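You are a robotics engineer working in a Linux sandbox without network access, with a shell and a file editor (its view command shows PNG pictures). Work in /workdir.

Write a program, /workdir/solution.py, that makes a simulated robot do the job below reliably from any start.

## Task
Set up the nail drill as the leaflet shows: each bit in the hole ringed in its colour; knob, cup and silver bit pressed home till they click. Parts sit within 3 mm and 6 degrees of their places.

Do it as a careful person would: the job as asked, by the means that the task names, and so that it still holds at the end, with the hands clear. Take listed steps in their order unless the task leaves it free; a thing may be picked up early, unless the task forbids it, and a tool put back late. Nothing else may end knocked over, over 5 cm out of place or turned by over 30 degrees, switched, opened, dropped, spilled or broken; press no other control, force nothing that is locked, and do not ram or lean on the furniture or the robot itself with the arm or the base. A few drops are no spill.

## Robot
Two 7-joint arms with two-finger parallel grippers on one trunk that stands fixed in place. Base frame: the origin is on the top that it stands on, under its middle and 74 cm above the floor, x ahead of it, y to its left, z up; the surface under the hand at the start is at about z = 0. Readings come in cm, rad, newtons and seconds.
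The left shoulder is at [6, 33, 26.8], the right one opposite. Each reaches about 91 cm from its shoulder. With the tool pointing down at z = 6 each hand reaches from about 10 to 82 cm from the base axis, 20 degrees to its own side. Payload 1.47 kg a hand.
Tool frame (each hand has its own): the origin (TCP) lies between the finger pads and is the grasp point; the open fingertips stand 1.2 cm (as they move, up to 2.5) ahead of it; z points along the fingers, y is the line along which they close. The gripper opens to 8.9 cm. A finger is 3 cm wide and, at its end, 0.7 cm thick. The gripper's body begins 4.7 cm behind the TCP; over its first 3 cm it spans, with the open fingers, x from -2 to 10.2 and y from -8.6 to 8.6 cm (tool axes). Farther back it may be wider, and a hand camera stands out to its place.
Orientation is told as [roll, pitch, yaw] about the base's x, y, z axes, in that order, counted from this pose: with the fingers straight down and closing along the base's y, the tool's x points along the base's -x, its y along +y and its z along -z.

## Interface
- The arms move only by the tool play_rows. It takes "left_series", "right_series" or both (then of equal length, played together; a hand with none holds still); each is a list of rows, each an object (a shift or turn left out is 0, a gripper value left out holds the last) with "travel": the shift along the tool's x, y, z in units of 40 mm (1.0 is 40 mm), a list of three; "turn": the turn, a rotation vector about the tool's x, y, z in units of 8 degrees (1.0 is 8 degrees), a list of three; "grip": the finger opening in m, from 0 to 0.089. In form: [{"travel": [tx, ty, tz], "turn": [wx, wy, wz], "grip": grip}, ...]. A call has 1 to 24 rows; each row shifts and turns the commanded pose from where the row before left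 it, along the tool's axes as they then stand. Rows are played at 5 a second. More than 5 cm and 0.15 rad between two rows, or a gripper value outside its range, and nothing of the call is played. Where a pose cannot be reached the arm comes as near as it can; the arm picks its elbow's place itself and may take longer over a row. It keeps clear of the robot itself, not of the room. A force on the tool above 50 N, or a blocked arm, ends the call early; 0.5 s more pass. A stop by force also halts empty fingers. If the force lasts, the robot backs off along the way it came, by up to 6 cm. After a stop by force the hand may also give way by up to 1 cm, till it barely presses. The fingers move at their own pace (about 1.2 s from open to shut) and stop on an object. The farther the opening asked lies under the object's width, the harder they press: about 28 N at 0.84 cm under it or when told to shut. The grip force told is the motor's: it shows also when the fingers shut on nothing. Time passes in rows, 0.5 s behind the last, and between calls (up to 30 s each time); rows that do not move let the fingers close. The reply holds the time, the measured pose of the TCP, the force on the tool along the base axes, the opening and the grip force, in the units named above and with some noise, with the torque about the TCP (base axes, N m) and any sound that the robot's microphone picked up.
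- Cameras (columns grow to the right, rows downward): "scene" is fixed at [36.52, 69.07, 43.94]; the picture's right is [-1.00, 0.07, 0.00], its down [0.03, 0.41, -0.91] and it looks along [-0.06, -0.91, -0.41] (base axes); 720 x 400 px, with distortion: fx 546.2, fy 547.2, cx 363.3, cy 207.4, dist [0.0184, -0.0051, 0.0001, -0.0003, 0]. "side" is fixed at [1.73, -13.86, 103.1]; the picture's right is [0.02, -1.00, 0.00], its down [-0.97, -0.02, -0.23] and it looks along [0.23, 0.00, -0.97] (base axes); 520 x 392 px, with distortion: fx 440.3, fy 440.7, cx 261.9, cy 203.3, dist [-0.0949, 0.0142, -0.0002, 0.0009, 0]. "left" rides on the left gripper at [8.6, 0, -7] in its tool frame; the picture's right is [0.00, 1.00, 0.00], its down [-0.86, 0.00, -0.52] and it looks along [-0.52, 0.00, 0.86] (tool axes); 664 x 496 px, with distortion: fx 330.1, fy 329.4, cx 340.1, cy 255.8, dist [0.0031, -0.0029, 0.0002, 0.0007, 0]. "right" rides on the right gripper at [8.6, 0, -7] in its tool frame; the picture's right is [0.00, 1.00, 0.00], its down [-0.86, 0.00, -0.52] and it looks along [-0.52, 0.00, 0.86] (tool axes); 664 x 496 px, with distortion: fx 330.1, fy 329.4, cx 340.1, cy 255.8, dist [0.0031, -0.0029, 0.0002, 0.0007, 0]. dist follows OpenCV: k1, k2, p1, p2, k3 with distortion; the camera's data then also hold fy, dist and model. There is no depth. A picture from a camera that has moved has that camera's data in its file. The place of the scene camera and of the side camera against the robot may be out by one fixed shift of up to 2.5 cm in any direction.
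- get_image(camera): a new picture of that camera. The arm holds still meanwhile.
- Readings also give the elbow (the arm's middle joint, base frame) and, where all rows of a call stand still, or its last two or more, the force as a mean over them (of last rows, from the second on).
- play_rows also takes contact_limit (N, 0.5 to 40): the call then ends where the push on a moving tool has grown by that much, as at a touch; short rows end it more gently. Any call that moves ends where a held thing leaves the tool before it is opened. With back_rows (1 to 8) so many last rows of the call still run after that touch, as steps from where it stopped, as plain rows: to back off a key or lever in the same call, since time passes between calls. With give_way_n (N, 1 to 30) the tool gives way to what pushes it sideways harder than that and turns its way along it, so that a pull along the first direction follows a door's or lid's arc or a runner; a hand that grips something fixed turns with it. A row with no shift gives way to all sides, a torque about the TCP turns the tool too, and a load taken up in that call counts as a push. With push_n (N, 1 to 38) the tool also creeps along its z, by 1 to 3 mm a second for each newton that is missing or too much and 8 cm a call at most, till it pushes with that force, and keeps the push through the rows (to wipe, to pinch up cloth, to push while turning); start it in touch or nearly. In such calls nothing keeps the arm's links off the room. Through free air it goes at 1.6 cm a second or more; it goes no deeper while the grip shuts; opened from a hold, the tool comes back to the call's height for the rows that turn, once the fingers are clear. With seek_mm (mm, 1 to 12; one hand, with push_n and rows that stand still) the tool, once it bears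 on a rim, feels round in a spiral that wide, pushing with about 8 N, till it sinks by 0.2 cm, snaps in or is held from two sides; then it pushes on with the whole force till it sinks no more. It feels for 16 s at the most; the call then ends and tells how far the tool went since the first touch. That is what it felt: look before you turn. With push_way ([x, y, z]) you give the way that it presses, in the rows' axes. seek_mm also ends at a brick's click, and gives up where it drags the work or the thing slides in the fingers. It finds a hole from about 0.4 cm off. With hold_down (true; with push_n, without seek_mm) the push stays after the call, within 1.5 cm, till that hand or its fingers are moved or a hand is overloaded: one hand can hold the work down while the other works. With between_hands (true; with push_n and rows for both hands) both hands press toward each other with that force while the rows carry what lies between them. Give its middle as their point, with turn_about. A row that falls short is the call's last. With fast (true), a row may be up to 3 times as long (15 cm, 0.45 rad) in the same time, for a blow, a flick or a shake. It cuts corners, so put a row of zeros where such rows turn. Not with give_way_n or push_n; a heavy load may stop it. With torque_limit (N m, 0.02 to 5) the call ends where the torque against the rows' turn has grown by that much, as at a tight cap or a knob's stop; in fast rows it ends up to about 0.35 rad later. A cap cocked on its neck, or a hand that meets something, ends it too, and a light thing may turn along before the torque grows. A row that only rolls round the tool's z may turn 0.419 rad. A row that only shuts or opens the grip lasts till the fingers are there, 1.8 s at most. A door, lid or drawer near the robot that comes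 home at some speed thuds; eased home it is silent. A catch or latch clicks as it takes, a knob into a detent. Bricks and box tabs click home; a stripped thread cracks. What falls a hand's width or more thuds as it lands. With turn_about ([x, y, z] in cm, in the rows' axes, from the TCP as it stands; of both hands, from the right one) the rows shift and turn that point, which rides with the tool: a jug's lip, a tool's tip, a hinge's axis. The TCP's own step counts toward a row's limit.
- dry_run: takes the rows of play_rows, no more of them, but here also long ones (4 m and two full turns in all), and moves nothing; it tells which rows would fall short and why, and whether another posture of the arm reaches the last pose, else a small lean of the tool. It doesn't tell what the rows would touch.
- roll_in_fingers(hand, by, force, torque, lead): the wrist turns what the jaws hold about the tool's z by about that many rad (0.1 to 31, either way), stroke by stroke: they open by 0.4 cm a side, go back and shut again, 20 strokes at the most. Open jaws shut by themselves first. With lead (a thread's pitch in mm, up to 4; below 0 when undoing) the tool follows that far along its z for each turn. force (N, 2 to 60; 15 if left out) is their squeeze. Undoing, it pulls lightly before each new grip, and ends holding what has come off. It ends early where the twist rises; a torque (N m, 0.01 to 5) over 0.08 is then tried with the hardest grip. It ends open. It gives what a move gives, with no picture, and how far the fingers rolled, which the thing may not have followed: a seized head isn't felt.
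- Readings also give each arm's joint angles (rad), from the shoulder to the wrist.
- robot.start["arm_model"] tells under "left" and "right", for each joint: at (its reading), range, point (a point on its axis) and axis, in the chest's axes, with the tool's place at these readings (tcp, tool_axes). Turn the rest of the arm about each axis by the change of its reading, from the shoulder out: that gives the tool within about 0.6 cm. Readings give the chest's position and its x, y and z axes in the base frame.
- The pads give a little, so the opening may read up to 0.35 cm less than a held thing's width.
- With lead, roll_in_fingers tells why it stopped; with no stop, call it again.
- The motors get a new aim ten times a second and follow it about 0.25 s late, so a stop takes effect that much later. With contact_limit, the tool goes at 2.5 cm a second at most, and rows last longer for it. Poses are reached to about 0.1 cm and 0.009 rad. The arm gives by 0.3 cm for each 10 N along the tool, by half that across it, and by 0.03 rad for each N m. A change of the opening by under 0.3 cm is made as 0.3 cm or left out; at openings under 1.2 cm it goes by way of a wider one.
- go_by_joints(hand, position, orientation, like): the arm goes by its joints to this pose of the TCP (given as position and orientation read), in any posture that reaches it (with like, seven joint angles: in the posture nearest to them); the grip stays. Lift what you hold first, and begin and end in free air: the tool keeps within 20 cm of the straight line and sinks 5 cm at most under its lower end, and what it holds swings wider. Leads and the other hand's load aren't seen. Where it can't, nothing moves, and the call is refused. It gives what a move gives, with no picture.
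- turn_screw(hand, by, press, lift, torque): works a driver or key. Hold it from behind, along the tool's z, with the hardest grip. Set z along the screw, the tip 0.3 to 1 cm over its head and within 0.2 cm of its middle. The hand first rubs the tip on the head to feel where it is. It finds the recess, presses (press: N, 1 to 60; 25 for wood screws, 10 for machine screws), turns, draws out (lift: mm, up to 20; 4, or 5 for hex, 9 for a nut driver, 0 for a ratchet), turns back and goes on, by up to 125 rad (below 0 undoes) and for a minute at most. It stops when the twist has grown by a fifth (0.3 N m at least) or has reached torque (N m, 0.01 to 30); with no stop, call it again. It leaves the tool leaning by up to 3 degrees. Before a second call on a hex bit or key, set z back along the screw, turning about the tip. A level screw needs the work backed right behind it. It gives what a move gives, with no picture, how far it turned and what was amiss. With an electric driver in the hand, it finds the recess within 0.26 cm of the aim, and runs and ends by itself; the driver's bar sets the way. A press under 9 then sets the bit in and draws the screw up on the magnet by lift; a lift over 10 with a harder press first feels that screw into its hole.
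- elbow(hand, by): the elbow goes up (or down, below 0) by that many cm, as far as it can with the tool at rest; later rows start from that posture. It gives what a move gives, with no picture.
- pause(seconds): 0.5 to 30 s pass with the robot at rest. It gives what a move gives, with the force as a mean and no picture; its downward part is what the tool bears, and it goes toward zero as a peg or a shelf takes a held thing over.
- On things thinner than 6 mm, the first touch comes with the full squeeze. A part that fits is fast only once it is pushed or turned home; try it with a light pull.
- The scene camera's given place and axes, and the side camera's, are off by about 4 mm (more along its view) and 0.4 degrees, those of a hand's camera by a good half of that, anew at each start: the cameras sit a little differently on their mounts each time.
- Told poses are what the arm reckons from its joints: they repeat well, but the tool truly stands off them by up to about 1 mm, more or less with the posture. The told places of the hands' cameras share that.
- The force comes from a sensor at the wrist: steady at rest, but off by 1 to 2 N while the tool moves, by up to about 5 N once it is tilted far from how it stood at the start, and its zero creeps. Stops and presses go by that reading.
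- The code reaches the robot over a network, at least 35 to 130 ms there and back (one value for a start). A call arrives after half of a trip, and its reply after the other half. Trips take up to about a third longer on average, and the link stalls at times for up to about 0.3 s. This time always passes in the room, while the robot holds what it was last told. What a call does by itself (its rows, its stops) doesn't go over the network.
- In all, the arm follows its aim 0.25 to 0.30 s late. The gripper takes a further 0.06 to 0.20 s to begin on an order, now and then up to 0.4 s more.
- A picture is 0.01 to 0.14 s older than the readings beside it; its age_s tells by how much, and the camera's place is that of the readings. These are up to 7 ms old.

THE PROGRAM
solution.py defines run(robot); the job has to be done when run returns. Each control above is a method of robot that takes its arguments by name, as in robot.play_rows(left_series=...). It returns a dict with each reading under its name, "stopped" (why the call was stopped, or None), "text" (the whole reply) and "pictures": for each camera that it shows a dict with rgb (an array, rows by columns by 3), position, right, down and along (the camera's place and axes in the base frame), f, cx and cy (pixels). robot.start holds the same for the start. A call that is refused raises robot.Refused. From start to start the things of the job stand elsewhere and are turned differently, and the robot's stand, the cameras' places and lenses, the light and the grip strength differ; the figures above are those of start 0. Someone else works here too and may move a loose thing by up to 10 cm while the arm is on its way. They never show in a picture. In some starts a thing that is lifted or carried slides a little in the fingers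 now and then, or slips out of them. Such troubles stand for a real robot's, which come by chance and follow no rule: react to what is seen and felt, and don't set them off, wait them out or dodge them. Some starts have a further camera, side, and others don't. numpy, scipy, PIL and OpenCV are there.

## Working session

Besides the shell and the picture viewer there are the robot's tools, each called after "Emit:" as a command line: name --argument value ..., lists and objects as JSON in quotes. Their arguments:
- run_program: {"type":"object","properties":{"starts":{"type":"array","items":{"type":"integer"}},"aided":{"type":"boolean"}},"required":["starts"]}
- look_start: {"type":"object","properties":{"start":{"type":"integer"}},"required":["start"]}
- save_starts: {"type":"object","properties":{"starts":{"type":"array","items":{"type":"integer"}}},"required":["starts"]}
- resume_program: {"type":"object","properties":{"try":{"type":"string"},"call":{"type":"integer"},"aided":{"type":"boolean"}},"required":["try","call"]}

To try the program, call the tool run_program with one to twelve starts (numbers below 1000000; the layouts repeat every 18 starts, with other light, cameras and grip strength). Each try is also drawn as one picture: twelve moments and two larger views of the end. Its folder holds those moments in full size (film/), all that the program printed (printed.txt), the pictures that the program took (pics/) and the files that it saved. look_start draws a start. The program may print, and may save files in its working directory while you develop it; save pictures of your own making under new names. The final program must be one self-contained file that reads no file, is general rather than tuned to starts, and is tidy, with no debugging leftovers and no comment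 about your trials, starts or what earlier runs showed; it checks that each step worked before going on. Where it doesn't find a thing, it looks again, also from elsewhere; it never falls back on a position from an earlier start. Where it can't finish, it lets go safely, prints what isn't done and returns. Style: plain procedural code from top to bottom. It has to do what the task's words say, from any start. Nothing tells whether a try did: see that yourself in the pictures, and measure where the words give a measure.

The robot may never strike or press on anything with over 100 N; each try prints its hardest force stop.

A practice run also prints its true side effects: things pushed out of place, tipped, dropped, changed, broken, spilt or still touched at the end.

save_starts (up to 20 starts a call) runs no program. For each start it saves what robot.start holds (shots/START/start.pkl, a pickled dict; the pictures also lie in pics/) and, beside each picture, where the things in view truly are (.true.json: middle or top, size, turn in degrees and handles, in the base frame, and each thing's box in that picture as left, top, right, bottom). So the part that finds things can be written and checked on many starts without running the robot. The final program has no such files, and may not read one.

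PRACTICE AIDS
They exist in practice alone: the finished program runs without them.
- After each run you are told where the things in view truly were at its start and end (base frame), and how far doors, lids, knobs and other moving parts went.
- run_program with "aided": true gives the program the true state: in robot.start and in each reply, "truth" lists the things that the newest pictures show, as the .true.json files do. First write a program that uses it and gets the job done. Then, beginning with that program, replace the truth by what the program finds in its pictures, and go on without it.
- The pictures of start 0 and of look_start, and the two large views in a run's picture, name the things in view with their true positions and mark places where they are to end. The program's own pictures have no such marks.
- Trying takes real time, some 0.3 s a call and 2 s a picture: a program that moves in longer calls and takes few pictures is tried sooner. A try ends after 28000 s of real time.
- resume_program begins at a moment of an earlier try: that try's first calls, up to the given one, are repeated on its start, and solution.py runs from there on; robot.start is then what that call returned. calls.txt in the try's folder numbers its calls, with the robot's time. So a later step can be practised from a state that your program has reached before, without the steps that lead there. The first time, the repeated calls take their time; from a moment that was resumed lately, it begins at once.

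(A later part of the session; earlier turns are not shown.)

```bash
cd /workdir && ls dev runs && wc -l dev/p*.py && cat dev/p1_kin.py dev/p2_models.py
```

```text
dev:
ba.py
base.py
build.sh
cache_24.pkl
cache_25.pkl
cache_26.pkl
cache_27.pkl
cache_28.pkl
cache_29.pkl
cache_31.pkl
e1.py
e2.py
e3.py
e4.py
e5.py
env.py
log.py
mont.py
p1_kin.py
p2_models.py
p3_plan.py
p4_cam.py
p5_fit.py
p6_find.py
p7_survey.py
p8_work.py
p9_job.py
rect.py
t1.py
t10.py
t11.py
t12.py
t13.py
t14.py
t2.py
t3.py
t4.py
t5.py
t6.py
t7.py
t8.py
t9.py
t_ik.py
vw.py

runs:
002_start12
003_start0
004_start0
005_start0
006_start10
006_start13
006_start17
006_start7
007_start0
007_start12
008_start19
008_start20
008_start21
008_start22
008_start23
008_start24
008_start25
008_start26
008_start27
008_start28
008_start29
008_start31
009_start0
009_start25
009_start29
  186 dev/p1_kin.py
  167 dev/p2_models.py
  270 dev/p3_plan.py
   95 dev/p4_cam.py
  117 dev/p5_fit.py
  255 dev/p6_find.py
  185 dev/p7_survey.py
  113 dev/p8_work.py
  277 dev/p9_job.py
 1665 total
"""Sets up the nail drill station as its leaflet shows. Lengths are in cm, angles in rad."""
import cv2
import numpy as np
from scipy import ndimage
from scipy.sparse import csgraph
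from scipy.spatial.transform import Rotation

HANDS = ("left", "right")
SIDE = {"left": 1, "right": -1}
X, Y, Z = np.eye(3)
TOOL_DOWN = np.diag([-1.0, 1.0, -1.0])
OPEN = 8.9
W = {}


# ---------------------------------------------------------------- geometry

def unit(v):
    return v / np.linalg.norm(v, axis=-1, keepdims=True)


def rot(vector):
    return Rotation.from_rotvec(vector).as_matrix()


def frame(place=(0, 0, 0), turn=(0, 0, 0)):
    """A pose from a place and a rotation vector or matrix."""
    pose = np.eye(4)
    pose[:3, :3] = rot(turn) if np.ndim(turn) == 1 else turn
    pose[:3, 3] = place
    return pose


def axis_frame(place, axis):
    """A pose whose z is the axis and whose y is level."""
    z = unit(np.asarray(axis, float))
    y = unit(np.cross(Z, z)) if abs(z[2]) < 0.999 else unit(np.cross(z, X))
    return frame(place, np.column_stack([np.cross(y, z), y, z]))


def inv(pose):
    return np.linalg.inv(pose)


def apply(pose, points):
    return np.asarray(points, float) @ np.swapaxes(pose[..., :3, :3], -1, -2) + (
        pose[:3, 3] if pose.ndim == 2 else pose[:, None, :3, 3])


def shifted(pose, shift):
    pose = pose.copy()
    pose[..., :3, 3] += shift
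    return pose


def turn_between(a, b):
    return Rotation.from_matrix(b[..., :3, :3] @ np.swapaxes(a[..., :3, :3], -1, -2)).as_rotvec()


def between(a, b, share):
    return frame(a[:3, 3] + share * (b[:3, 3] - a[:3, 3]), rot(share * turn_between(a, b)) @ a[:3, :3])


def yaw_of(pose):
    return np.arctan2(pose[1, 0], pose[0, 0])


def wrap(angle):
    return (angle + np.pi) % (2 * np.pi) - np.pi


# ---------------------------------------------------------------- the arms

# Balls that cover the upright right arm: link, place from the shoulder, radius.
ARM_BALLS = np.array([
    (1, 0, 0, -7, 5), (1, 0, 0, 0, 5), (1, 0, 4, 0, 5),
    (2, 0, 8, 0, 5), (2, 0, 8, 7, 5), (2, 0, 8, 13, 5), (2, 0, 4, 13, 5), (2, 0, 0, 14, 5),
    (3, 0, 0, 19, 4.8), (3, 2, 0, 24, 4.8), (3, 5.2, 0, 29.3, 5), (3, 5.2, -3, 29.3, 5),
    (4, 5.2, -7, 29.3, 4.8), (4, 1.5, -7, 34, 4.8), (4, -2.5, -6, 39, 4.8), (4, -2.5, -1, 40, 4.8),
    (4, -2.5, 0, 45, 4.6), (5, -2.5, 0, 50, 4.4), (5, -2.5, -4, 54, 3.8), (5, -2.5, -6.5, 59, 3.6),
    (5, -2.5, -6, 63.5, 4.2), (6, -2.5, 0, 63.5, 4.6), (6, -6.5, 0, 63.5, 4.6), (6, -10.1, 0, 61, 4.4),
    (6, -10.1, 0, 65, 4.4), (6, -10.1, 0, 69, 4.4)])
# Balls that cover the gripper's body and its camera, in the tool frame.
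BODY_BALLS = np.array(
    [(0, 0, -16, 4.4), (0, 1.6, -12, 4), (0, -1.6, -12, 4)]
    + [(0, y, -8, 3.2) for y in (-2.7, 0, 2.7)] + [(0, y, -6.2, 1.9) for y in (-3.6, 0, 3.6)]
    + [(-4.4, y, z, 1.9) for y in (-1, 1) for z in (-9, -12)]
    + [(8.6, 0, -7, 2.0), (9.6, 0, -8.6, 2.0), (6.5, 0, -9.5, 1.1), (4.6, 0, -10.7, 1.1)])


def fingertip(width):
    """How far the fingertips stand ahead of the TCP at an opening."""
    return np.sqrt(30.25 - (width / 2 - 0.9) ** 2) - 2.98


def finger_poses(width):
    """The two fingers in the tool frame: the origin at the pad's tip, y along the finger and z outward."""
    return [frame((0.07, side * width / 2, fingertip(width) - 0.12), np.column_stack([-side * X, Z, side * Y]))
            for side in (-1, 1)]


def hand_balls(width):
    """Balls that cover the hand at an opening, in the tool frame; the fingers come last."""
    tip, y = fingertip(width), width / 2
    finger = [(x, y + 0.33, tip - z, 0.33) for x in (-1.25, -0.62, 0, 0.62, 1.25) for z in (0.33, 1.0, 1.8, 2.7, 3.6)]
    finger += [(x, y + 0.85, tip - z, 0.5) for x in (-0.4, 0.4) for z in (1.3, 2.2, 3.2)]
    finger += [(x, y + 1.2, tip - 4.8, 0.9) for x in (-0.7, 0.7)]
    finger += [(0, y + 2.8, tip - 6.0, 1.2), (0, 5.0 + 0.42 * width * (1 - width / 33), tip - 7.4, 1.3)]
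    finger = np.array(finger)
    return np.vstack([BODY_BALLS, finger, finger * (1, -1, 1, 1)])


def link_poses(hand, q):
    """How each link stands against the upright arm, for many postures at once."""
    arm = W["arm"][hand]
    q = np.atleast_2d(q)
    step = np.tile(np.eye(4), (len(q), 7, 1, 1))
    step[..., :3, :3] += np.sin(q)[..., None, None] * arm["k"] + (1 - np.cos(q))[..., None, None] * arm["kk"]
    step[..., :3, 3] = arm["point"] - (step[..., :3, :3] @ arm["point"][..., None])[..., 0]
    for i in range(1, 7):
        step[:, i] = step[:, i - 1] @ step[:, i]
    return step


def read_arms(start):
    """Turns the told arm model back to the upright posture."""
    W["arm"] = {}
    for hand in HANDS:
        told = start["arm_model"][hand]
        axis, point = unit(np.array(told["axis"])), np.array(told["point"]) + start["chest position"]
        tool = frame(np.add(told["tcp"], start["chest position"]),
                     Rotation.from_matrix(np.transpose(told["tool_axes"])).as_matrix())
        for i in range(7):
            back = frame(point[i]) @ frame(turn=-told["at"][i] * axis[i]) @ frame(-point[i])
            axis[i + 1:], point[i + 1:] = axis[i + 1:] @ back[:3, :3].T, apply(back, point[i + 1:])
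            tool = back @ tool
        k = np.array([np.cross(np.eye(3), a) for a in axis])
        W["arm"][hand] = dict(axis=axis, point=point, tool=tool, k=k, kk=k @ k, range=np.array(told["range"]).T)


def tool_poses(hand, q):
    return link_poses(hand, q)[:, 6] @ W["arm"][hand]["tool"]


def arm_balls(hand, links):
    arm = W["arm"][hand]
    centres = np.c_[ARM_BALLS[:, 1:4] * (1, arm["axis"][0, 2], 1) + arm["point"][0], np.ones(len(ARM_BALLS))]
    return (links[:, ARM_BALLS[:, 0].astype(int) - 1] @ centres[..., None])[..., :3, 0]


def solve(hand, goals, q, rounds):
    """Damped least squares from postures q to tool poses; tells which of them arrived."""
    arm = W["arm"][hand]
    low, high = arm["range"] + [[0.06], [-0.06]]
    for step in range(rounds + 1):
        links = link_poses(hand, q)
        tool = links[:, 6] @ arm["tool"]
        miss = np.c_[goals[..., :3, 3] - tool[:, :3, 3], 20 * turn_between(tool, goals)]
        if step == rounds:
            return q, np.abs(miss).max(1) < 0.1
        axes = (links[..., :3, :3] @ arm["axis"][..., None])[..., 0]
        points = (links[..., :3, :3] @ arm["point"][..., None])[..., 0] + links[..., :3, 3]
        effect = np.concatenate([np.cross(axes, tool[:, None, :3, 3] - points), 20 * axes], 2)
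        effect *= np.clip(np.minimum(q - low, high - q) / 0.3, 0.3, 1)[..., None]
        change = (effect @ np.linalg.solve(effect.transpose(0, 2, 1) @ effect + 2 * np.eye(6), miss[..., None]))[..., 0]
        change *= np.clip(np.minimum(q - low, high - q) / 0.3, 0.3, 1)
        q = np.clip(q + change / np.maximum(1, np.abs(change).max(1, keepdims=True) / 0.6), low, high)


def first_guesses(hand, goals):
    """For each tool pose, postures with the elbow upright or leaning and the wrist either way round."""
    arm = W["arm"][hand]
    wrist = goals[:, :3, 3] - 25 * goals[:, :3, 2] - arm["point"][0]
    heading = np.arctan2(wrist[:, 1], wrist[:, 0]) * arm["axis"][0, 2]
    stretch = np.clip(np.linalg.norm(wrist, axis=1) / 64, 0.2, 0.98)
    bend = 2 * np.arccos(stretch) + 0.3
    lift = np.pi / 2 - np.arcsin(unit(wrist)[:, 2]) - np.arccos(stretch)
    guesses = []
    for lean, flip in ((0, 0), (0.8, 0), (-0.8, 0), (0, 1.7), (0, -1.7), (0.8, -1.7), (-0.8, 1.7)):
        q = np.zeros((len(goals), 7))
        q[:, 0], q[:, 1], q[:, 2], q[:, 3], q[:, 4] = heading - lean, lift, lean, bend, flip
        q[:, 5] = np.pi - bend - lift
        rest = turn_between(tool_poses(hand, q), goals)
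        q[:, 6] = np.sum(rest * goals[:, :3, 2], 1) * arm["axis"][6, 2]
        guesses.append(np.clip(q, *(arm["range"] + [[0.2], [-0.2]])))
    return np.stack(guesses, 1)


# ---------------------------------------------------------------- the things

# A thing is made of pieces. A piece is a profile of (radius, height, colour of the band that ends there),
# swept round a rectangular core; it stands as it does in the finished set-up, with its foot at the origin.

def piece(profile, core=(0, 0), at=(0, 0, 0), turn=(0, 0, 0), solid=True):
    return dict(profile=profile, core=np.array(core, float), place=frame(at, turn), solid=solid)


def box(length, width, height, rounding, colour, top=None, **where):
    core = (length / 2 - rounding, width / 2 - rounding)
    profile = [(-min(core), 0, ""), (rounding, 0, colour), (rounding, height, colour), (-min(core), height, top or colour)]
    return piece(profile, core, **where)


def mark(at, bands, core=(0, 0)):
    """Flat bands on a top: the radius at which each begins and its colour."""
    ends = [radius for radius, _ in bands[1:]] + [-min(core)]
    profile = [(bands[0][0] + 0.1, 0, ""), (bands[0][0], 0, "")]
    return piece(profile + [(end, 0, colour) for end, (_, colour) in zip(ends, bands)], core, at, solid=False)


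def turned(colour, *outline):
    """A solid of revolution from radii and heights."""
    return piece([(0, outline[0][1], "")] + [(r, z, colour) for r, z in outline] + [(0, outline[-1][1], colour)])


def bit(colour, *head):
    return [turned("steel", (0.09, 0), (0.15, 0.08), (0.15, head[0][1])), turned(colour, *head)]


BASE_TOP, BLOCK_TOP = 5.0, 2.0
RECESS, SHAFT, WELL, BRUSH_HOLE = (-3.8, 2.0), (8.55, -3.9), (8.55, 2.4), (-10.0, -4.0)
HOLES = [(x, y) for y in (1.5, -1.5) for x in (-5.8, -2.9, 0.0)]
PEGS = [(x, y) for y in (1.5, -1.5) for x in (2.9, 5.8)]
RACK_SLOTS, RACK_TOP, RACK_DEPTH = [-11.2 + 3.2 * i for i in range(8)], 2.0, 1.4
LEAN = np.radians(32)

SHAPES = {
    "finger": [box(2.92, 3.6, 0.2, 0.27, "dark", at=(0, -1.9, 0)), box(3.15, 3.8, 0.49, 0.33, "dark", at=(0, -1.9, 0.2)),
               box(1.55, 4.5, 0.69, 0.55, "dark", at=(0, -3.04, 0.69))],
    "base": [box(25, 13, BASE_TOP, 0.65, "shade", "white"),
             mark((-0.8, -3.9, BASE_TOP), [(0.01, "dark")], (5.48, 1.48)),
             mark((*RECESS, BASE_TOP), [(0.1, "shade")], (7.48, 2.48)),
             mark((*WELL, BASE_TOP), [(1.85, "shade")]), mark((*BRUSH_HOLE, BASE_TOP), [(0.65, "dark")]),
             piece([(0.3, 0, ""), (0.3, 1.0, ""), (0, 1.0, "")], at=(*SHAFT, BASE_TOP))],
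    "leaflet": [box(42, 31, 0.4, 0.05, "print", at=(0, 8.3, 13.1), turn=X * (np.pi / 2 - LEAN)),
                box(42, 10, 7, 0.05, "", at=(0, 9.5, 0)), box(42, 5, 16, 0.05, "", at=(0, 13.5, 0)),
                box(42, 19, 1, 0.05, "", at=(0, 10, 0))],
    "rack": [box(26, 4.4, RACK_TOP, 0.3, "wood")],
    "rest": [box(8, 4, 0.5, 0.1, "grey")]
            + [box(0.6, 3, 1.3, 0.05, "", at=(x, 0, 0)) for x in (-3.2, 3.2)],
    "block": [box(15, 5, BLOCK_TOP, 0.3, "slate")]
             + [mark((x, y, BLOCK_TOP), [(0.755, "ring"), (0.333, "hole")]) for x, y in HOLES]
             + [piece([(0.51, 0, ""), (0.51, 1.08, "slate"), (0.36, 1.4, "slate"), (0, 1.4, "grey")], at=(x, y, BLOCK_TOP))
                for x, y in PEGS],
    "hood": [box(15.7, 5.7, 5.5, 0.1, "clear")],
    "green bit": bit("green", (0.4, 2.7), (0.5, 2.85), (0.5, 3.7), (0.42, 4.15), (0.27, 4.5), (0.08, 4.7)),
    "yellow bit": bit("yellow", (0.42, 2.7), (0.5, 2.8), (0.5, 4.3), (0.42, 4.4)),
    "pink bit": bit("pink", (0.3, 2.7), (0.45, 2.9), (0.45, 3.15), (0.2, 4.3)),
    "white bit": bit("white", (0.2, 2.6), (0.36, 2.9), (0.4, 3.3), (0.31, 3.8), (0.05, 4.4)),
    "blue bit": bit("blue", *[(0.55 * np.sin(a), 3.15 - 0.55 * np.cos(a)) for a in np.linspace(0.28, 3.0, 10)]),
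    "red bit": bit("red", (0.55, 2.6), (0.6, 2.65), (0.6, 3.65), (0.55, 3.7)),
    "silver bit": bit("steel", (0.3, 2.7), (0.35, 2.8), (0.35, 4.0), (0.28, 4.1)),
    "brush": [turned("pink", (0.5, 0), (0.6, 0.15), (0.6, 4.6), (0.5, 4.7)), turned("brass", (0.42, 4.7), (0.55, 6.2))],
    "purple sleeve": [turned("purple", (0.65, 0), (0.65, 1.8), (0.57, 1.9))],
    "orange sleeve": [turned("orange", (0.65, 0), (0.65, 1.8), (0.57, 1.9))],
    "knob": [piece([(0, 0, ""), (1.38, 0, "knurl"), (1.38, 1.3, "knurl"), (1.35, 1.5, "rose"), (1.2, 1.65, "rose"),
                    (0, 1.7, "rose")])],
    "cup": [piece([(0, 0, ""), (1.78, 0, "dark"), (1.8, 0.45, "rim"), (1.8, 4.4, "dark"), (1.35, 4.4, "dark"),
                   (0, 4.4, "hole")])],
    "handpiece": [turned("rose", (1.1, 0), (1.2, 0.12), (1.2, 7.8)),
                  piece([(1.2, 7.8, ""), (1.05, 9.0, "dark"), (0.8, 10.3, "dark"), (0.72, 10.3, "dark"),
                         (0.5, 12, "steel"), (0, 12, "steel")])],
}

# The colour by which each thing is looked for.
KEYS = {"base": "white", "leaflet": "print", "rack": "wood", "rest": "grey", "block": "slate", "hood": "clear",
        "silver bit": "steel", "brush": "pink", "knob": "rose", "cup": "dark", "handpiece": "rose"}
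KEYS.update({name: name.split()[0] for name in SHAPES if name not in KEYS})
# The ways in which each thing can rest: its tilt in degrees, and its height over the top.
RESTS = {name: [(0, 0)] for name in SHAPES}
RESTS.update({name: [(84, 0)] for name in SHAPES if name.endswith("bit")})
RESTS.update({"red bit": [(90, 0), (81, 0)], "blue bit": [(82.5, 0)], "brush": [(90, 0)], "cup": [(90, 0), (0, 0)],
              "handpiece": [(90, 0.6), (90, 0)], "purple sleeve": [(0, 0), (90, 0)], "orange sleeve": [(0, 0), (90, 0)]})
BENEATH = {"handpiece": ("rest",)}
# How far a thing on a level top may be off its first estimate: three shifts and three turns.
ON_TOP = (1, 1, 0.02, 0, 0, 0.3)
IN_HOLE = (0.2, 0.2, 0.03, 0.04, 0.04, 0)
RACKED = ["brush"] + [name for name in SHAPES if name.endswith("bit")]


def outline(core, radius, step):
    """Points round a rounded rectangle: their share of the core and their outward direction."""
    share, outward = [], []
    corners = np.array([(1, 1), (-1, 1), (-1, -1), (1, -1), (1, 1)])
    arc = 8 if radius > 0.45 else 4 if radius > 0.12 else 1
    for k in range(4):
        angles = np.pi / 2 * (k + np.arange(arc + 1) / arc)
        straight = int(np.ceil(2 * core[k % 2] / step))
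        share += [corners[k]] * arc + list(np.linspace(corners[k], corners[k + 1], straight, endpoint=False))
        outward += [(np.cos(a), np.sin(a)) for a in list(angles[:-1]) + [angles[-1]] * straight]
    return np.array(share, float), np.array(outward)


def mesh(part):
    """The faces of a piece and those of its edges that can show in a picture."""
    core, profile = part["core"], part["profile"]
    radius = max(r for r, _, _ in profile)
    step = np.clip((core.max() + radius) / 7, 0.22, 2.0)
    rings, colours = [profile[0][:2]], []
    for (r0, z0, _), (r1, z1, colour) in zip(profile, profile[1:]):
        count = int(np.hypot(r1 - r0, z1 - z0) / step + 0.999)
        rings += list(np.linspace((r0, z0), (r1, z1), count + 1)[1:])
        colours += [colour] * count
    r, z = np.array(rings).T[..., None, None]
    share, outward = outline(core, radius, step)
    flat = share * np.maximum(core + np.minimum(r, 0), 0) + outward * np.maximum(r, 0)
    corner = apply(part["place"], np.concatenate([flat, z + 0 * flat[..., :1]], -1))
    after = np.roll(corner, -1, 1)
    centre = (corner[1:] + corner[:-1] + after[1:] + after[:-1]) / 4
    area = np.linalg.norm(np.cross(after[1:] - corner[:-1], corner[1:] - after[:-1]), axis=-1) / 2
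    side = unit(outward + np.roll(outward, -1, 0)) * np.diff(z, axis=0)
    normal = unit(np.concatenate([side, -np.diff(r, axis=0) + 0 * side[..., :1]], -1)) @ part["place"][:3, :3].T
    colour = np.broadcast_to(np.array(colours)[:, None], area.shape)
    face = np.arange(area.size).reshape(area.shape)
    start = np.vstack([corner[1:-1].reshape(-1, 3), after[:-1].reshape(-1, 3)])
    end = np.vstack([after[1:-1].reshape(-1, 3), after[1:].reshape(-1, 3)])
    one, two = np.r_[face[:-1].ravel(), face.ravel()], np.r_[face[1:].ravel(), np.roll(face, -1, 1).ravel()]
    centre, normal, colour = centre.reshape(-1, 3), normal.reshape(-1, 3), colour.ravel()
    bend = np.sum(normal[one] * normal[two], 1)
    drawn = (colour[one] != "") | (colour[two] != "")
    sharp = (colour[one] != colour[two]) | (bend < 0.6)
    keep = drawn & (sharp | (bend < 0.9999)) & (np.linalg.norm(end - start, axis=1) > 0.01)
    return dict(centre=centre, normal=normal, colour=colour, area=area.ravel(), edge=(start + end)[keep] / 2,
                along=(end - start)[keep], one=normal[one[keep]], two=normal[two[keep]], sharp=sharp[keep],
                outer=np.full(keep.sum(), part["solid"]))


def kind(name):
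    return name.rstrip(" 12")


def model(name):
    """The pieces of a thing joined, with the boxes that hold them and a few points on its skin."""
    models = W.setdefault("models", {})
    if kind(name) not in models:
        parts = SHAPES[kind(name)]
        meshes = [mesh(part) for part in parts]
        joined = {key: np.concatenate([one[key] for one in meshes]) for key in meshes[0]}
        joined["bulk"], owners = [], []
        for part in parts:
            radii, heights = np.array([band[:2] for band in part["profile"]]).T
            owners.append(len(joined["bulk"]) if part["solid"] else 0)
            if part["solid"]:
                size = (*(2 * (part["core"] + radii.max())), np.ptp(heights))
                joined["bulk"].append((part["place"] @ frame(Z * heights.min()), size, radii.max()))
        joined["slabs"] = [slab(*bulk) for bulk in joined["bulk"]]
        joined["edge owner"] = np.repeat(owners, [len(one["edge"]) for one in meshes])
        joined["face owner"] = np.repeat(owners, [len(one["centre"]) for one in meshes])
        joined["skin"] = joined["edge"][np.linspace(0, len(joined["edge"]) - 1, 80).astype(int)]
        joined["middle"] = (joined["centre"].min(0) + joined["centre"].max(0)) / 2
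        joined["reach"] = np.linalg.norm(joined["edge"] - joined["middle"], axis=1).max()
        models[kind(name)] = joined
    return models[kind(name)]
```

```bash
cd /workdir && cat dev/p3_plan.py dev/p4_cam.py
```

```text
# ---------------------------------------------------------------- what is in the way

def slab(pose, size, rounding=0.0):
    """A box with rounded upright edges that stands on the pose's origin."""
    half = np.array(size, float) / 2
    return np.r_[inv(pose @ frame(half * Z))[:3].ravel(), half, rounding]


def post(foot, head, radius):
    axis = np.subtract(head, foot)
    return slab(axis_frame(foot, axis), (2 * radius, 2 * radius, np.linalg.norm(axis)), radius)


TRUNK = [post((-0.7, 0, 0), (-0.7, 0, 5.2), 5.4), post((-0.7, 0, 5), (-0.7, 0, 7), 4.2),
         slab(frame((-2.2, 0, 6.8)), (19.6, 5.6, 3.8), 0.5), post((-0.5, 0, 9), (-17, 0, 70), 2.2),
         slab(frame((-15, 0, 64)), (20, 26, 22), 3)]
TRUNK += [part for y in (-33, 33) for part in (
    post((6, y, 0), (6, y, 1.4), 6.5), post((6, y, 0), (6, y, 17), 4.8), slab(frame((-1, y, 0)), (6, 6, 8)))]


def gaps(points, slabs):
    """The distance from each point to the nearest slab."""
    slabs = np.array(slabs, np.float32)
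    flat = points.reshape(-1, 3).astype(np.float32)
    x, y, z = (np.abs(flat @ slabs[:, 4 * i:4 * i + 3].T + slabs[:, 4 * i + 3]) - slabs[:, 12 + i] for i in range(3))
    x, y = x + slabs[:, 15], y + slabs[:, 15]
    side = np.sqrt(np.maximum(x, 0) ** 2 + np.maximum(y, 0) ** 2) + np.minimum(np.maximum(x, y), 0) - slabs[:, 15]
    gap = np.sqrt(np.maximum(side, 0) ** 2 + np.maximum(z, 0) ** 2) + np.minimum(np.maximum(side, z), 0)
    return gap.min(1).reshape(points.shape[:-1])


def obstacles(skip=()):
    """The trunk, the wall and the things that are known, as slabs."""
    slabs = TRUNK + W["walls"]
    for name, pose in list(W["at"].items()) + [(name, W["tool"][hand] @ grip) for hand, (name, grip) in W["held"].items()]:
        if name not in skip:
            slabs += slabs_of(name, pose)
    return slabs


def hand_slabs(tool, width):
    """A hand with its fingers and its camera, as slabs."""
    slabs = [slab(tool @ frame((0, 0, -21)), (7, 12, 16.4), 3), slab(tool @ frame((-4.4, 0, -14)), (3.8, 6, 7), 1),
             slab(tool @ frame((9, 0, -10.8)), (5, 4, 5.8), 1), slab(tool @ frame((5, 0, -11.7)), (5, 2.2, 3.2), 1)]
    for finger in finger_poses(width):
        joints = apply(tool @ finger, [(0, -4.2, 0.9), (0, -6, 2.8), (0, -7.6, 5 - 0.08 * width - 0.013 * width ** 2)])
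        slabs += slabs_of("finger", tool @ finger) + [post(joints[0], joints[1], 1.4), post(joints[1], joints[2], 1.5)]
    return slabs


def occluders(skip=()):
    """What can hide a thing from a camera."""
    return TRUNK + [one for name, pose in W["at"].items() if name not in skip + ("hood",) for one in slabs_of(name, pose)]


def other_hand(hand):
    return HANDS[1 - HANDS.index(hand)]


def robot_balls(hand, q):
    """Centres and radii of the balls that cover an arm with its open hand."""
    links = link_poses(hand, q)
    balls = np.vstack([BODY_BALLS, [(0, y, z, 2.6) for y in (-5.5, 5.5) for z in (-4.5, -0.5)]])
    centres = np.concatenate([arm_balls(hand, links), apply(links[:, 6] @ W["arm"][hand]["tool"], balls[:, :3])], 1)
    return centres, np.r_[ARM_BALLS[:, 4], balls[:, 3]]


def ball_gaps(centres, radii, others, other_radii):
    apart = np.sum(centres ** 2, -1)[..., None] + np.sum(others ** 2, -1)[..., None, :]
    apart -= 2 * centres @ np.swapaxes(others, -1, -2)
    return (np.sqrt(np.maximum(apart, 0)) - radii[:, None] - other_radii).min((-1, -2))


def arm_room(hand, q, slabs, other=None):
    """The least gap of the arm's links to things, to the other arm and to its own hand."""
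    centres, radii = robot_balls(hand, q)
    link = np.r_[ARM_BALLS[:, 0], np.full(len(radii) - len(ARM_BALLS), 7)]
    moving, near, far = (link > 2) & (link < 7), link < 4, link > 5
    room = (np.minimum(gaps(centres[:, moving], slabs), centres[:, moving, 2]) - radii[moving]).min(1)
    room = np.minimum(room, ball_gaps(centres[:, far], radii[far], centres[:, near], radii[near]))
    others, other_radii = robot_balls(other_hand(hand), W["q"][other_hand(hand)] if other is None else other)
    return np.minimum(room, ball_gaps(centres, radii, others.reshape(-1, 3), np.tile(other_radii, len(others))) - 2)


def hand_gaps(tools, width, slabs):
    """The least gaps of the gripper's body and of the fingers at many tool poses."""
    balls = hand_balls(width)
    slabs = np.array(slabs)
    near = [gaps(tools[:, :3, 3], [one]).min() < 24 for one in slabs]
    centres = apply(tools, balls[:, :3])
    gap = np.minimum(gaps(centres, slabs[near]) if any(near) else 9, centres[..., 2] + 0.15) - balls[:, 3]
    return gap[:, :len(BODY_BALLS)].min(1), gap[:, len(BODY_BALLS):].min(1)


def free_room(hand, q, slabs):
    """The least gap of the arm, the hand and its load."""
    tools = tool_poses(hand, q)
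    room = np.minimum(arm_room(hand, q, slabs) - 1, np.minimum(*hand_gaps(tools, W["width"][hand], slabs)))
    if W["held"].get(hand):
        name, grip = W["held"][hand]
        points = apply(tools @ grip, model(name)["skin"])
        room = np.minimum(room, np.minimum(gaps(points, slabs), points[..., 2]).min(1) - 0.5)
    return room


# ---------------------------------------------------------------- planning

def hand_costs(paths, width, slabs):
    """How cramped the hand is along each path of tool poses; infinite where it does not fit."""
    ends = paths[:, -2:]
    nearly = shifted(ends[:, 1], 1.5 * unit(ends[:, 0, :3, 3] - ends[:, 1, :3, 3] + 1e-9))
    halfway = shifted(ends[:, 1], (ends[:, 0, :3, 3] - ends[:, 1, :3, 3]) / 2)
    tools = np.concatenate([paths, nearly[:, None], halfway[:, None]], 1)
    body, fingers = (gap.reshape(len(paths), -1) for gap in hand_gaps(tools.reshape(-1, 4, 4), width, slabs))
    start = np.minimum(body[:, 0], fingers[:, 0])
    body, fingers = body.min(1), fingers.min(1)
    cost = np.clip(1 - body / 2.5, 0, 1) ** 2 * 3 + np.clip(1 - fingers / 0.5, 0, 1) ** 2 * 3
    return np.where((body > 0.4) & (fingers > 0.05) & (start > 1.2), cost + np.clip(3 - start, 0, 3) / 2, np.inf)


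def postures(hand, paths, slabs, other=None):
    """For each path of tool poses, the cost of the best posture that follows it, and that posture at its start."""
    low, high = W["arm"][hand]["range"]
    guesses = first_guesses(hand, paths[:, -1])
    guesses = np.concatenate([guesses, np.tile(W["q"][hand], (len(paths), 1, 1))], 1)
    count = guesses.shape[1]
    q, index = guesses.reshape(-1, 7), np.arange(len(paths) * count)
    cost = np.zeros(len(q))
    for step in range(paths.shape[1]):
        before = q
        q, arrived = solve(hand, paths[index // count, -1 - step], q, 7 if step else 16)
        arrived &= (np.abs(q - before).max(1) < 0.9) | (step == 0)
        q, index, cost = q[arrived], index[arrived], cost[arrived]
        if not len(q):
            break
        room = arm_room(hand, q, slabs, other)
        strain = np.sum(np.clip(1 - np.minimum(q - low, high - q) / 0.4, 0, 1) ** 2, 1) * 3
        strain += np.clip(1 - room / 5, 0, 1) ** 2 * 4 + 0.25 * np.abs(q[:, 2]) + 0.15 * np.abs(q[:, 4])
        strain += np.clip(0.95 - q[:, 3], 0, 1) * 3 + np.clip(0.35 - np.abs(q[:, 5]), 0, 1) * 4
        fits = (room > 1.0) & (q[:, 3] > 0.5)
        q, index, cost = q[fits], index[fits], np.maximum(cost, strain)[fits]
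        if not len(q):
            break
    costs, found = np.full(len(paths) * count, np.inf), np.zeros((len(paths) * count, 7))
    costs[index], found[index] = cost + 0.06 * np.linalg.norm(q - W["q"][hand], axis=1), q
    best = costs.reshape(-1, count).argmin(1) + count * np.arange(len(paths))
    return costs[best], found[best]


def sweep(a, b):
    return np.linspace(a, b, 2 + int(np.abs(b - a).sum() / 0.07))


def route(hand, goal):
    """Postures that lead to the goal through free air, or None."""
    start, slabs = W["q"][hand], obstacles(W["held"].get(hand, ())[:1])
    ends = np.array([start, goal])
    lifts = np.array([(0, 0, 7), (0, 0, 15), (0, 0, 26), (8, 0, 12), (-10, 0, 14), (0, 10, 14), (0, -10, 14)])
    nodes = np.repeat(ends, len(lifts), 0)
    nodes = solve(hand, shifted(tool_poses(hand, nodes), np.tile(lifts, (2, 1))), nodes, 8)[0]
    spread = start + W["dice"].random((50, 1)) * (goal - start) + W["dice"].normal(0, 0.45, (50, 7)) - 0.3 * np.eye(7)[1]
    nodes = np.vstack([nodes, np.clip(spread, *(W["arm"][hand]["range"] + [[0.15], [-0.15]]))])
    end_room = free_room(hand, ends, slabs) - 0.3
    nodes = np.vstack([ends, nodes[(free_room(hand, nodes, slabs) > 3) & (nodes[:, 3] > 0.6)]])
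    length = np.linalg.norm((nodes[:, None] - nodes) * (1, 1, 0.8, 1, 0.5, 0.6, 0.3), axis=2) + 0.5
    length[2 + 2 * len(lifts):] += 1
    clear = set()
    for _ in range(150):
        before = csgraph.dijkstra(length, indices=1, return_predecessors=True)[1]
        if before[0] < 0:
            return None
        way = [0]
        while way[-1] != 1:
            way.append(before[way[-1]])
        for a, b in zip(way, way[1:]):
            if (a, b) not in clear:
                q = sweep(nodes[a], nodes[b])
                need = np.minimum(2.5, (end_room + 4 * np.linalg.norm(q[:, None] - ends, axis=2)).min(1))
                if np.any(free_room(hand, q, slabs) < need):
                    length[a, b] = length[b, a] = np.inf
                    break
                clear.add((a, b))
        else:
            return nodes[way[1:]]
    return None


# ---------------------------------------------------------------- moving

class Trouble(Exception):
    """A step did not work; its text says why."""


def note(reply):
    """Takes over the readings of a reply."""
    for hand in HANDS:
        turn = Rotation.from_euler("xyz", reply[hand + "_orientation"]).as_matrix() @ TOOL_DOWN
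        W["tool"][hand] = frame(reply[hand + "_position"], turn)
        W["q"][hand] = np.array(reply[hand + "_joint angles"])
        W["width"][hand] = float(np.clip(reply[hand + "_width"], 0, OPEN))
        W["force"][hand] = np.array(reply[hand + "_contact_force"])
    return reply


def rows_between(a, b, step):
    count = int(np.ceil(max(np.linalg.norm(b[:3, 3] - a[:3, 3]) / step,
                            np.linalg.norm(turn_between(a, b)) / min(0.13, step / 12), 1)))
    rows = []
    for i in range(count):
        change = inv(between(a, b, i / count)) @ between(a, b, (i + 1) / count)
        rows.append({"travel": (change[:3, 3] / 4).tolist(),
                     "turn": (turn_between(np.eye(4), change) / np.radians(8)).tolist()})
    return rows


def play(hand, rows, **options):
    """Plays rows until they end or something stops them."""
    for first in range(0, len(rows), 24):
        reply = note(W["robot"].play_rows(**{hand + "_series": rows[first:first + 24]}, **options))
        if reply["stopped"]:
            break
    return reply


def move(hand, *legs, width=None, **options):
    """Straight moves; each leg is a tool pose and the length of its rows."""
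    rows, pose = [], W["tool"][hand]
    for goal, step in legs:
        rows += rows_between(pose, goal, step)
        pose = goal
    if width is not None:
        rows[0]["grip"] = float(width) / 100
    return play(hand, rows, **options)


def set_width(hand, width):
    return play(hand, [{"grip": float(np.clip(width, 0, OPEN)) / 100}])


def swing(hand, goal):
    """One move by joints, halved where the tool would stray from its straight line."""
    q = sweep(W["q"][hand], goal)
    tools = tool_poses(hand, q)
    places = tools[:, :3, 3]
    stray = np.linalg.norm(places - np.linspace(places[0], places[-1], len(q)), axis=1).max()
    if stray > 15 or places[:, 2].min() < min(places[0, 2], places[-1, 2]) - 3:
        swing(hand, q[len(q) // 2])
        return swing(hand, goal)
    angles = Rotation.from_matrix(tools[-1, :3, :3] @ TOOL_DOWN).as_euler("xyz")
    try:
        reply = note(W["robot"].go_by_joints(hand=hand, position=places[-1].tolist(), orientation=angles.tolist(),
                                             like=goal.tolist()))
    except W["robot"].Refused as refusal:
        raise Trouble(f"the {hand} arm has no way there: {refusal}")
    if reply["stopped"]:
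        raise Trouble(f"the {hand} arm was stopped on its way: {reply['stopped']}")


def travel(hand, goal):
    """Brings an arm through free air to a posture."""
    if np.abs(goal - W["q"][hand]).max() < 0.005:
        return
    way = route(hand, goal)
    way = route(hand, goal) if way is None else way
    if way is None:
        raise Trouble(f"the {hand} arm has no free way")
    for q in way:
        swing(hand, q)


# ---------------------------------------------------------------- pictures

def told_camera(picture):
    axes = np.column_stack([picture["right"], picture["down"], picture["along"]])
    return frame(picture["position"], Rotation.from_matrix(axes).as_matrix())


def finger_mask(view, grow):
    """The pixels that the fingers of the camera's own hand cover."""
    mask = np.zeros(view["rgb"].shape[:2], np.uint8)
    shape = model("finger")
    knuckle = [(x, y, z) for x in (-1.5, 1.5) for y, z in ((-4.1, 0.3), (-4.1, 1.7), (-7, 0.2), (-7, 4.4), (-5.6, 3.2))]
    for pose in finger_poses(view["width"]):
        for points in [shape["edge"][shape["edge owner"] == i] for i in range(3)] + [knuckle]:
            pixels = project(view, apply(view["tool"] @ pose, points))
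            cv2.fillConvexPoly(mask, cv2.convexHull(np.round(pixels * 8).astype(np.int32)), 1, shift=3)
    mask[440:] = 1
    return cv2.dilate(mask, np.ones((2 * grow + 1, 2 * grow + 1), np.uint8)) > 0


def prepare(view):
    """Adds a smoothed picture of even brightness, and the pixels that are free of the fingers."""
    smooth = cv2.GaussianBlur(view["rgb"].astype(np.float32), (0, 0), 0.7)
    view["smooth"] = smooth * np.float32(150 / np.percentile(smooth[::4, ::4].max(2), 65))
    free = ~finger_mask(view, 3)
    free[:4], free[-4:], free[:, :4], free[:, -4:] = False, False, False, False
    view["free"] = free.astype(np.float32)
    return view


def look(hand):
    """A new picture of a hand's camera, with all that is needed to measure in it."""
    picture = W["robot"].get_image(camera=hand)["pictures"][hand]
    tool = told_camera(picture) @ inv(W["told mount"][hand])
    other = other_hand(hand)
    return prepare({"hand": hand, "rgb": np.asarray(picture["rgb"]), "tool": tool, "camera": tool @ W["mount"][hand],
                    "focal": np.array([picture["f"], picture.get("fy", picture["f"])]),
                    "centre": np.array([picture["cx"], picture["cy"]]), "dist": picture.get("dist", np.zeros(5)),
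                    "width": W["width"][hand], "q": dict(W["q"]),
                    "other hand": hand_slabs(W["tool"][other], W["width"][other])})


def project(view, points):
    """Pixels of points given in the base frame."""
    local = (points - view["camera"][:3, 3]) @ view["camera"][:3, :3]
    x, y = (np.clip(local[..., i] / np.maximum(local[..., 2], 0.01), -3, 3) for i in range(2))
    k1, k2, p1, p2 = view["dist"][:4]
    r2 = np.minimum(x * x + y * y, 2.5)
    gain = 1 + k1 * r2 + k2 * r2 * r2 + 2 * p1 * y + 2 * p2 * x
    return np.stack([x * gain + p2 * r2, y * gain + p1 * r2], -1) * view["focal"] + view["centre"]


def on_level(view, pixels, height):
    """Where the rays of pixels meet a level plane."""
    flat = (pixels - view["centre"]) / view["focal"]
    rays = np.concatenate([flat, np.ones(flat.shape[:-1] + (1,))], -1) @ view["camera"][:3, :3].T
    eye = view["camera"][:3, 3]
    return eye + rays * ((height - eye[2]) / np.minimum(rays[..., 2], -0.05))[..., None]


def viewpoints(hand, eye, target, count=12):
    """Tool poses that put the camera at the eye, looking at the target, with the picture turned every way."""
    camera = axis_frame(eye, np.subtract(target, eye))
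    mount = frame(turn=-0.17 * X) @ inv(W["mount"][hand])
    return np.array([camera @ frame(turn=Z * 2 * np.pi * i / count) @ mount for i in range(count)])


def stand_at(hand, tools, extra=0.0, reserved=()):
    """Brings the tool to the handiest of several poses in free air; tells whether one was in reach."""
    slabs = obstacles() + list(reserved)
    cost = np.where(np.minimum(*hand_gaps(tools, W["width"][hand], slabs)) > 3, extra, np.inf)
    fits = np.argsort(cost)[:min(120, np.isfinite(cost).sum())]
    if not len(fits):
        return False
    strain, q = postures(hand, tools[fits, None], slabs)
    strain += cost[fits]
    for best in np.argsort(strain)[:min(3, np.isfinite(strain).sum())]:
        try:
            travel(hand, q[best])
            return True
        except Trouble as trouble:
            print(trouble)
    return False


def begin(robot):
    W.update(robot=robot, tool={}, q={}, width={}, force={}, held={}, at={}, walls=[], dice=np.random.default_rng(0))
    W.update({"table colour": {}, "in": {}, "views": [], "park": {}})
    W.update(unseen=np.ones(GROUND.shape[:2]), table=np.zeros(GROUND.shape[:2], bool))
    read_arms(robot.start)
    note(robot.start)
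    W["told mount"] = {hand: inv(W["tool"][hand]) @ told_camera(robot.start["pictures"][hand]) for hand in HANDS}
    W["mount"] = dict(W["told mount"])
```

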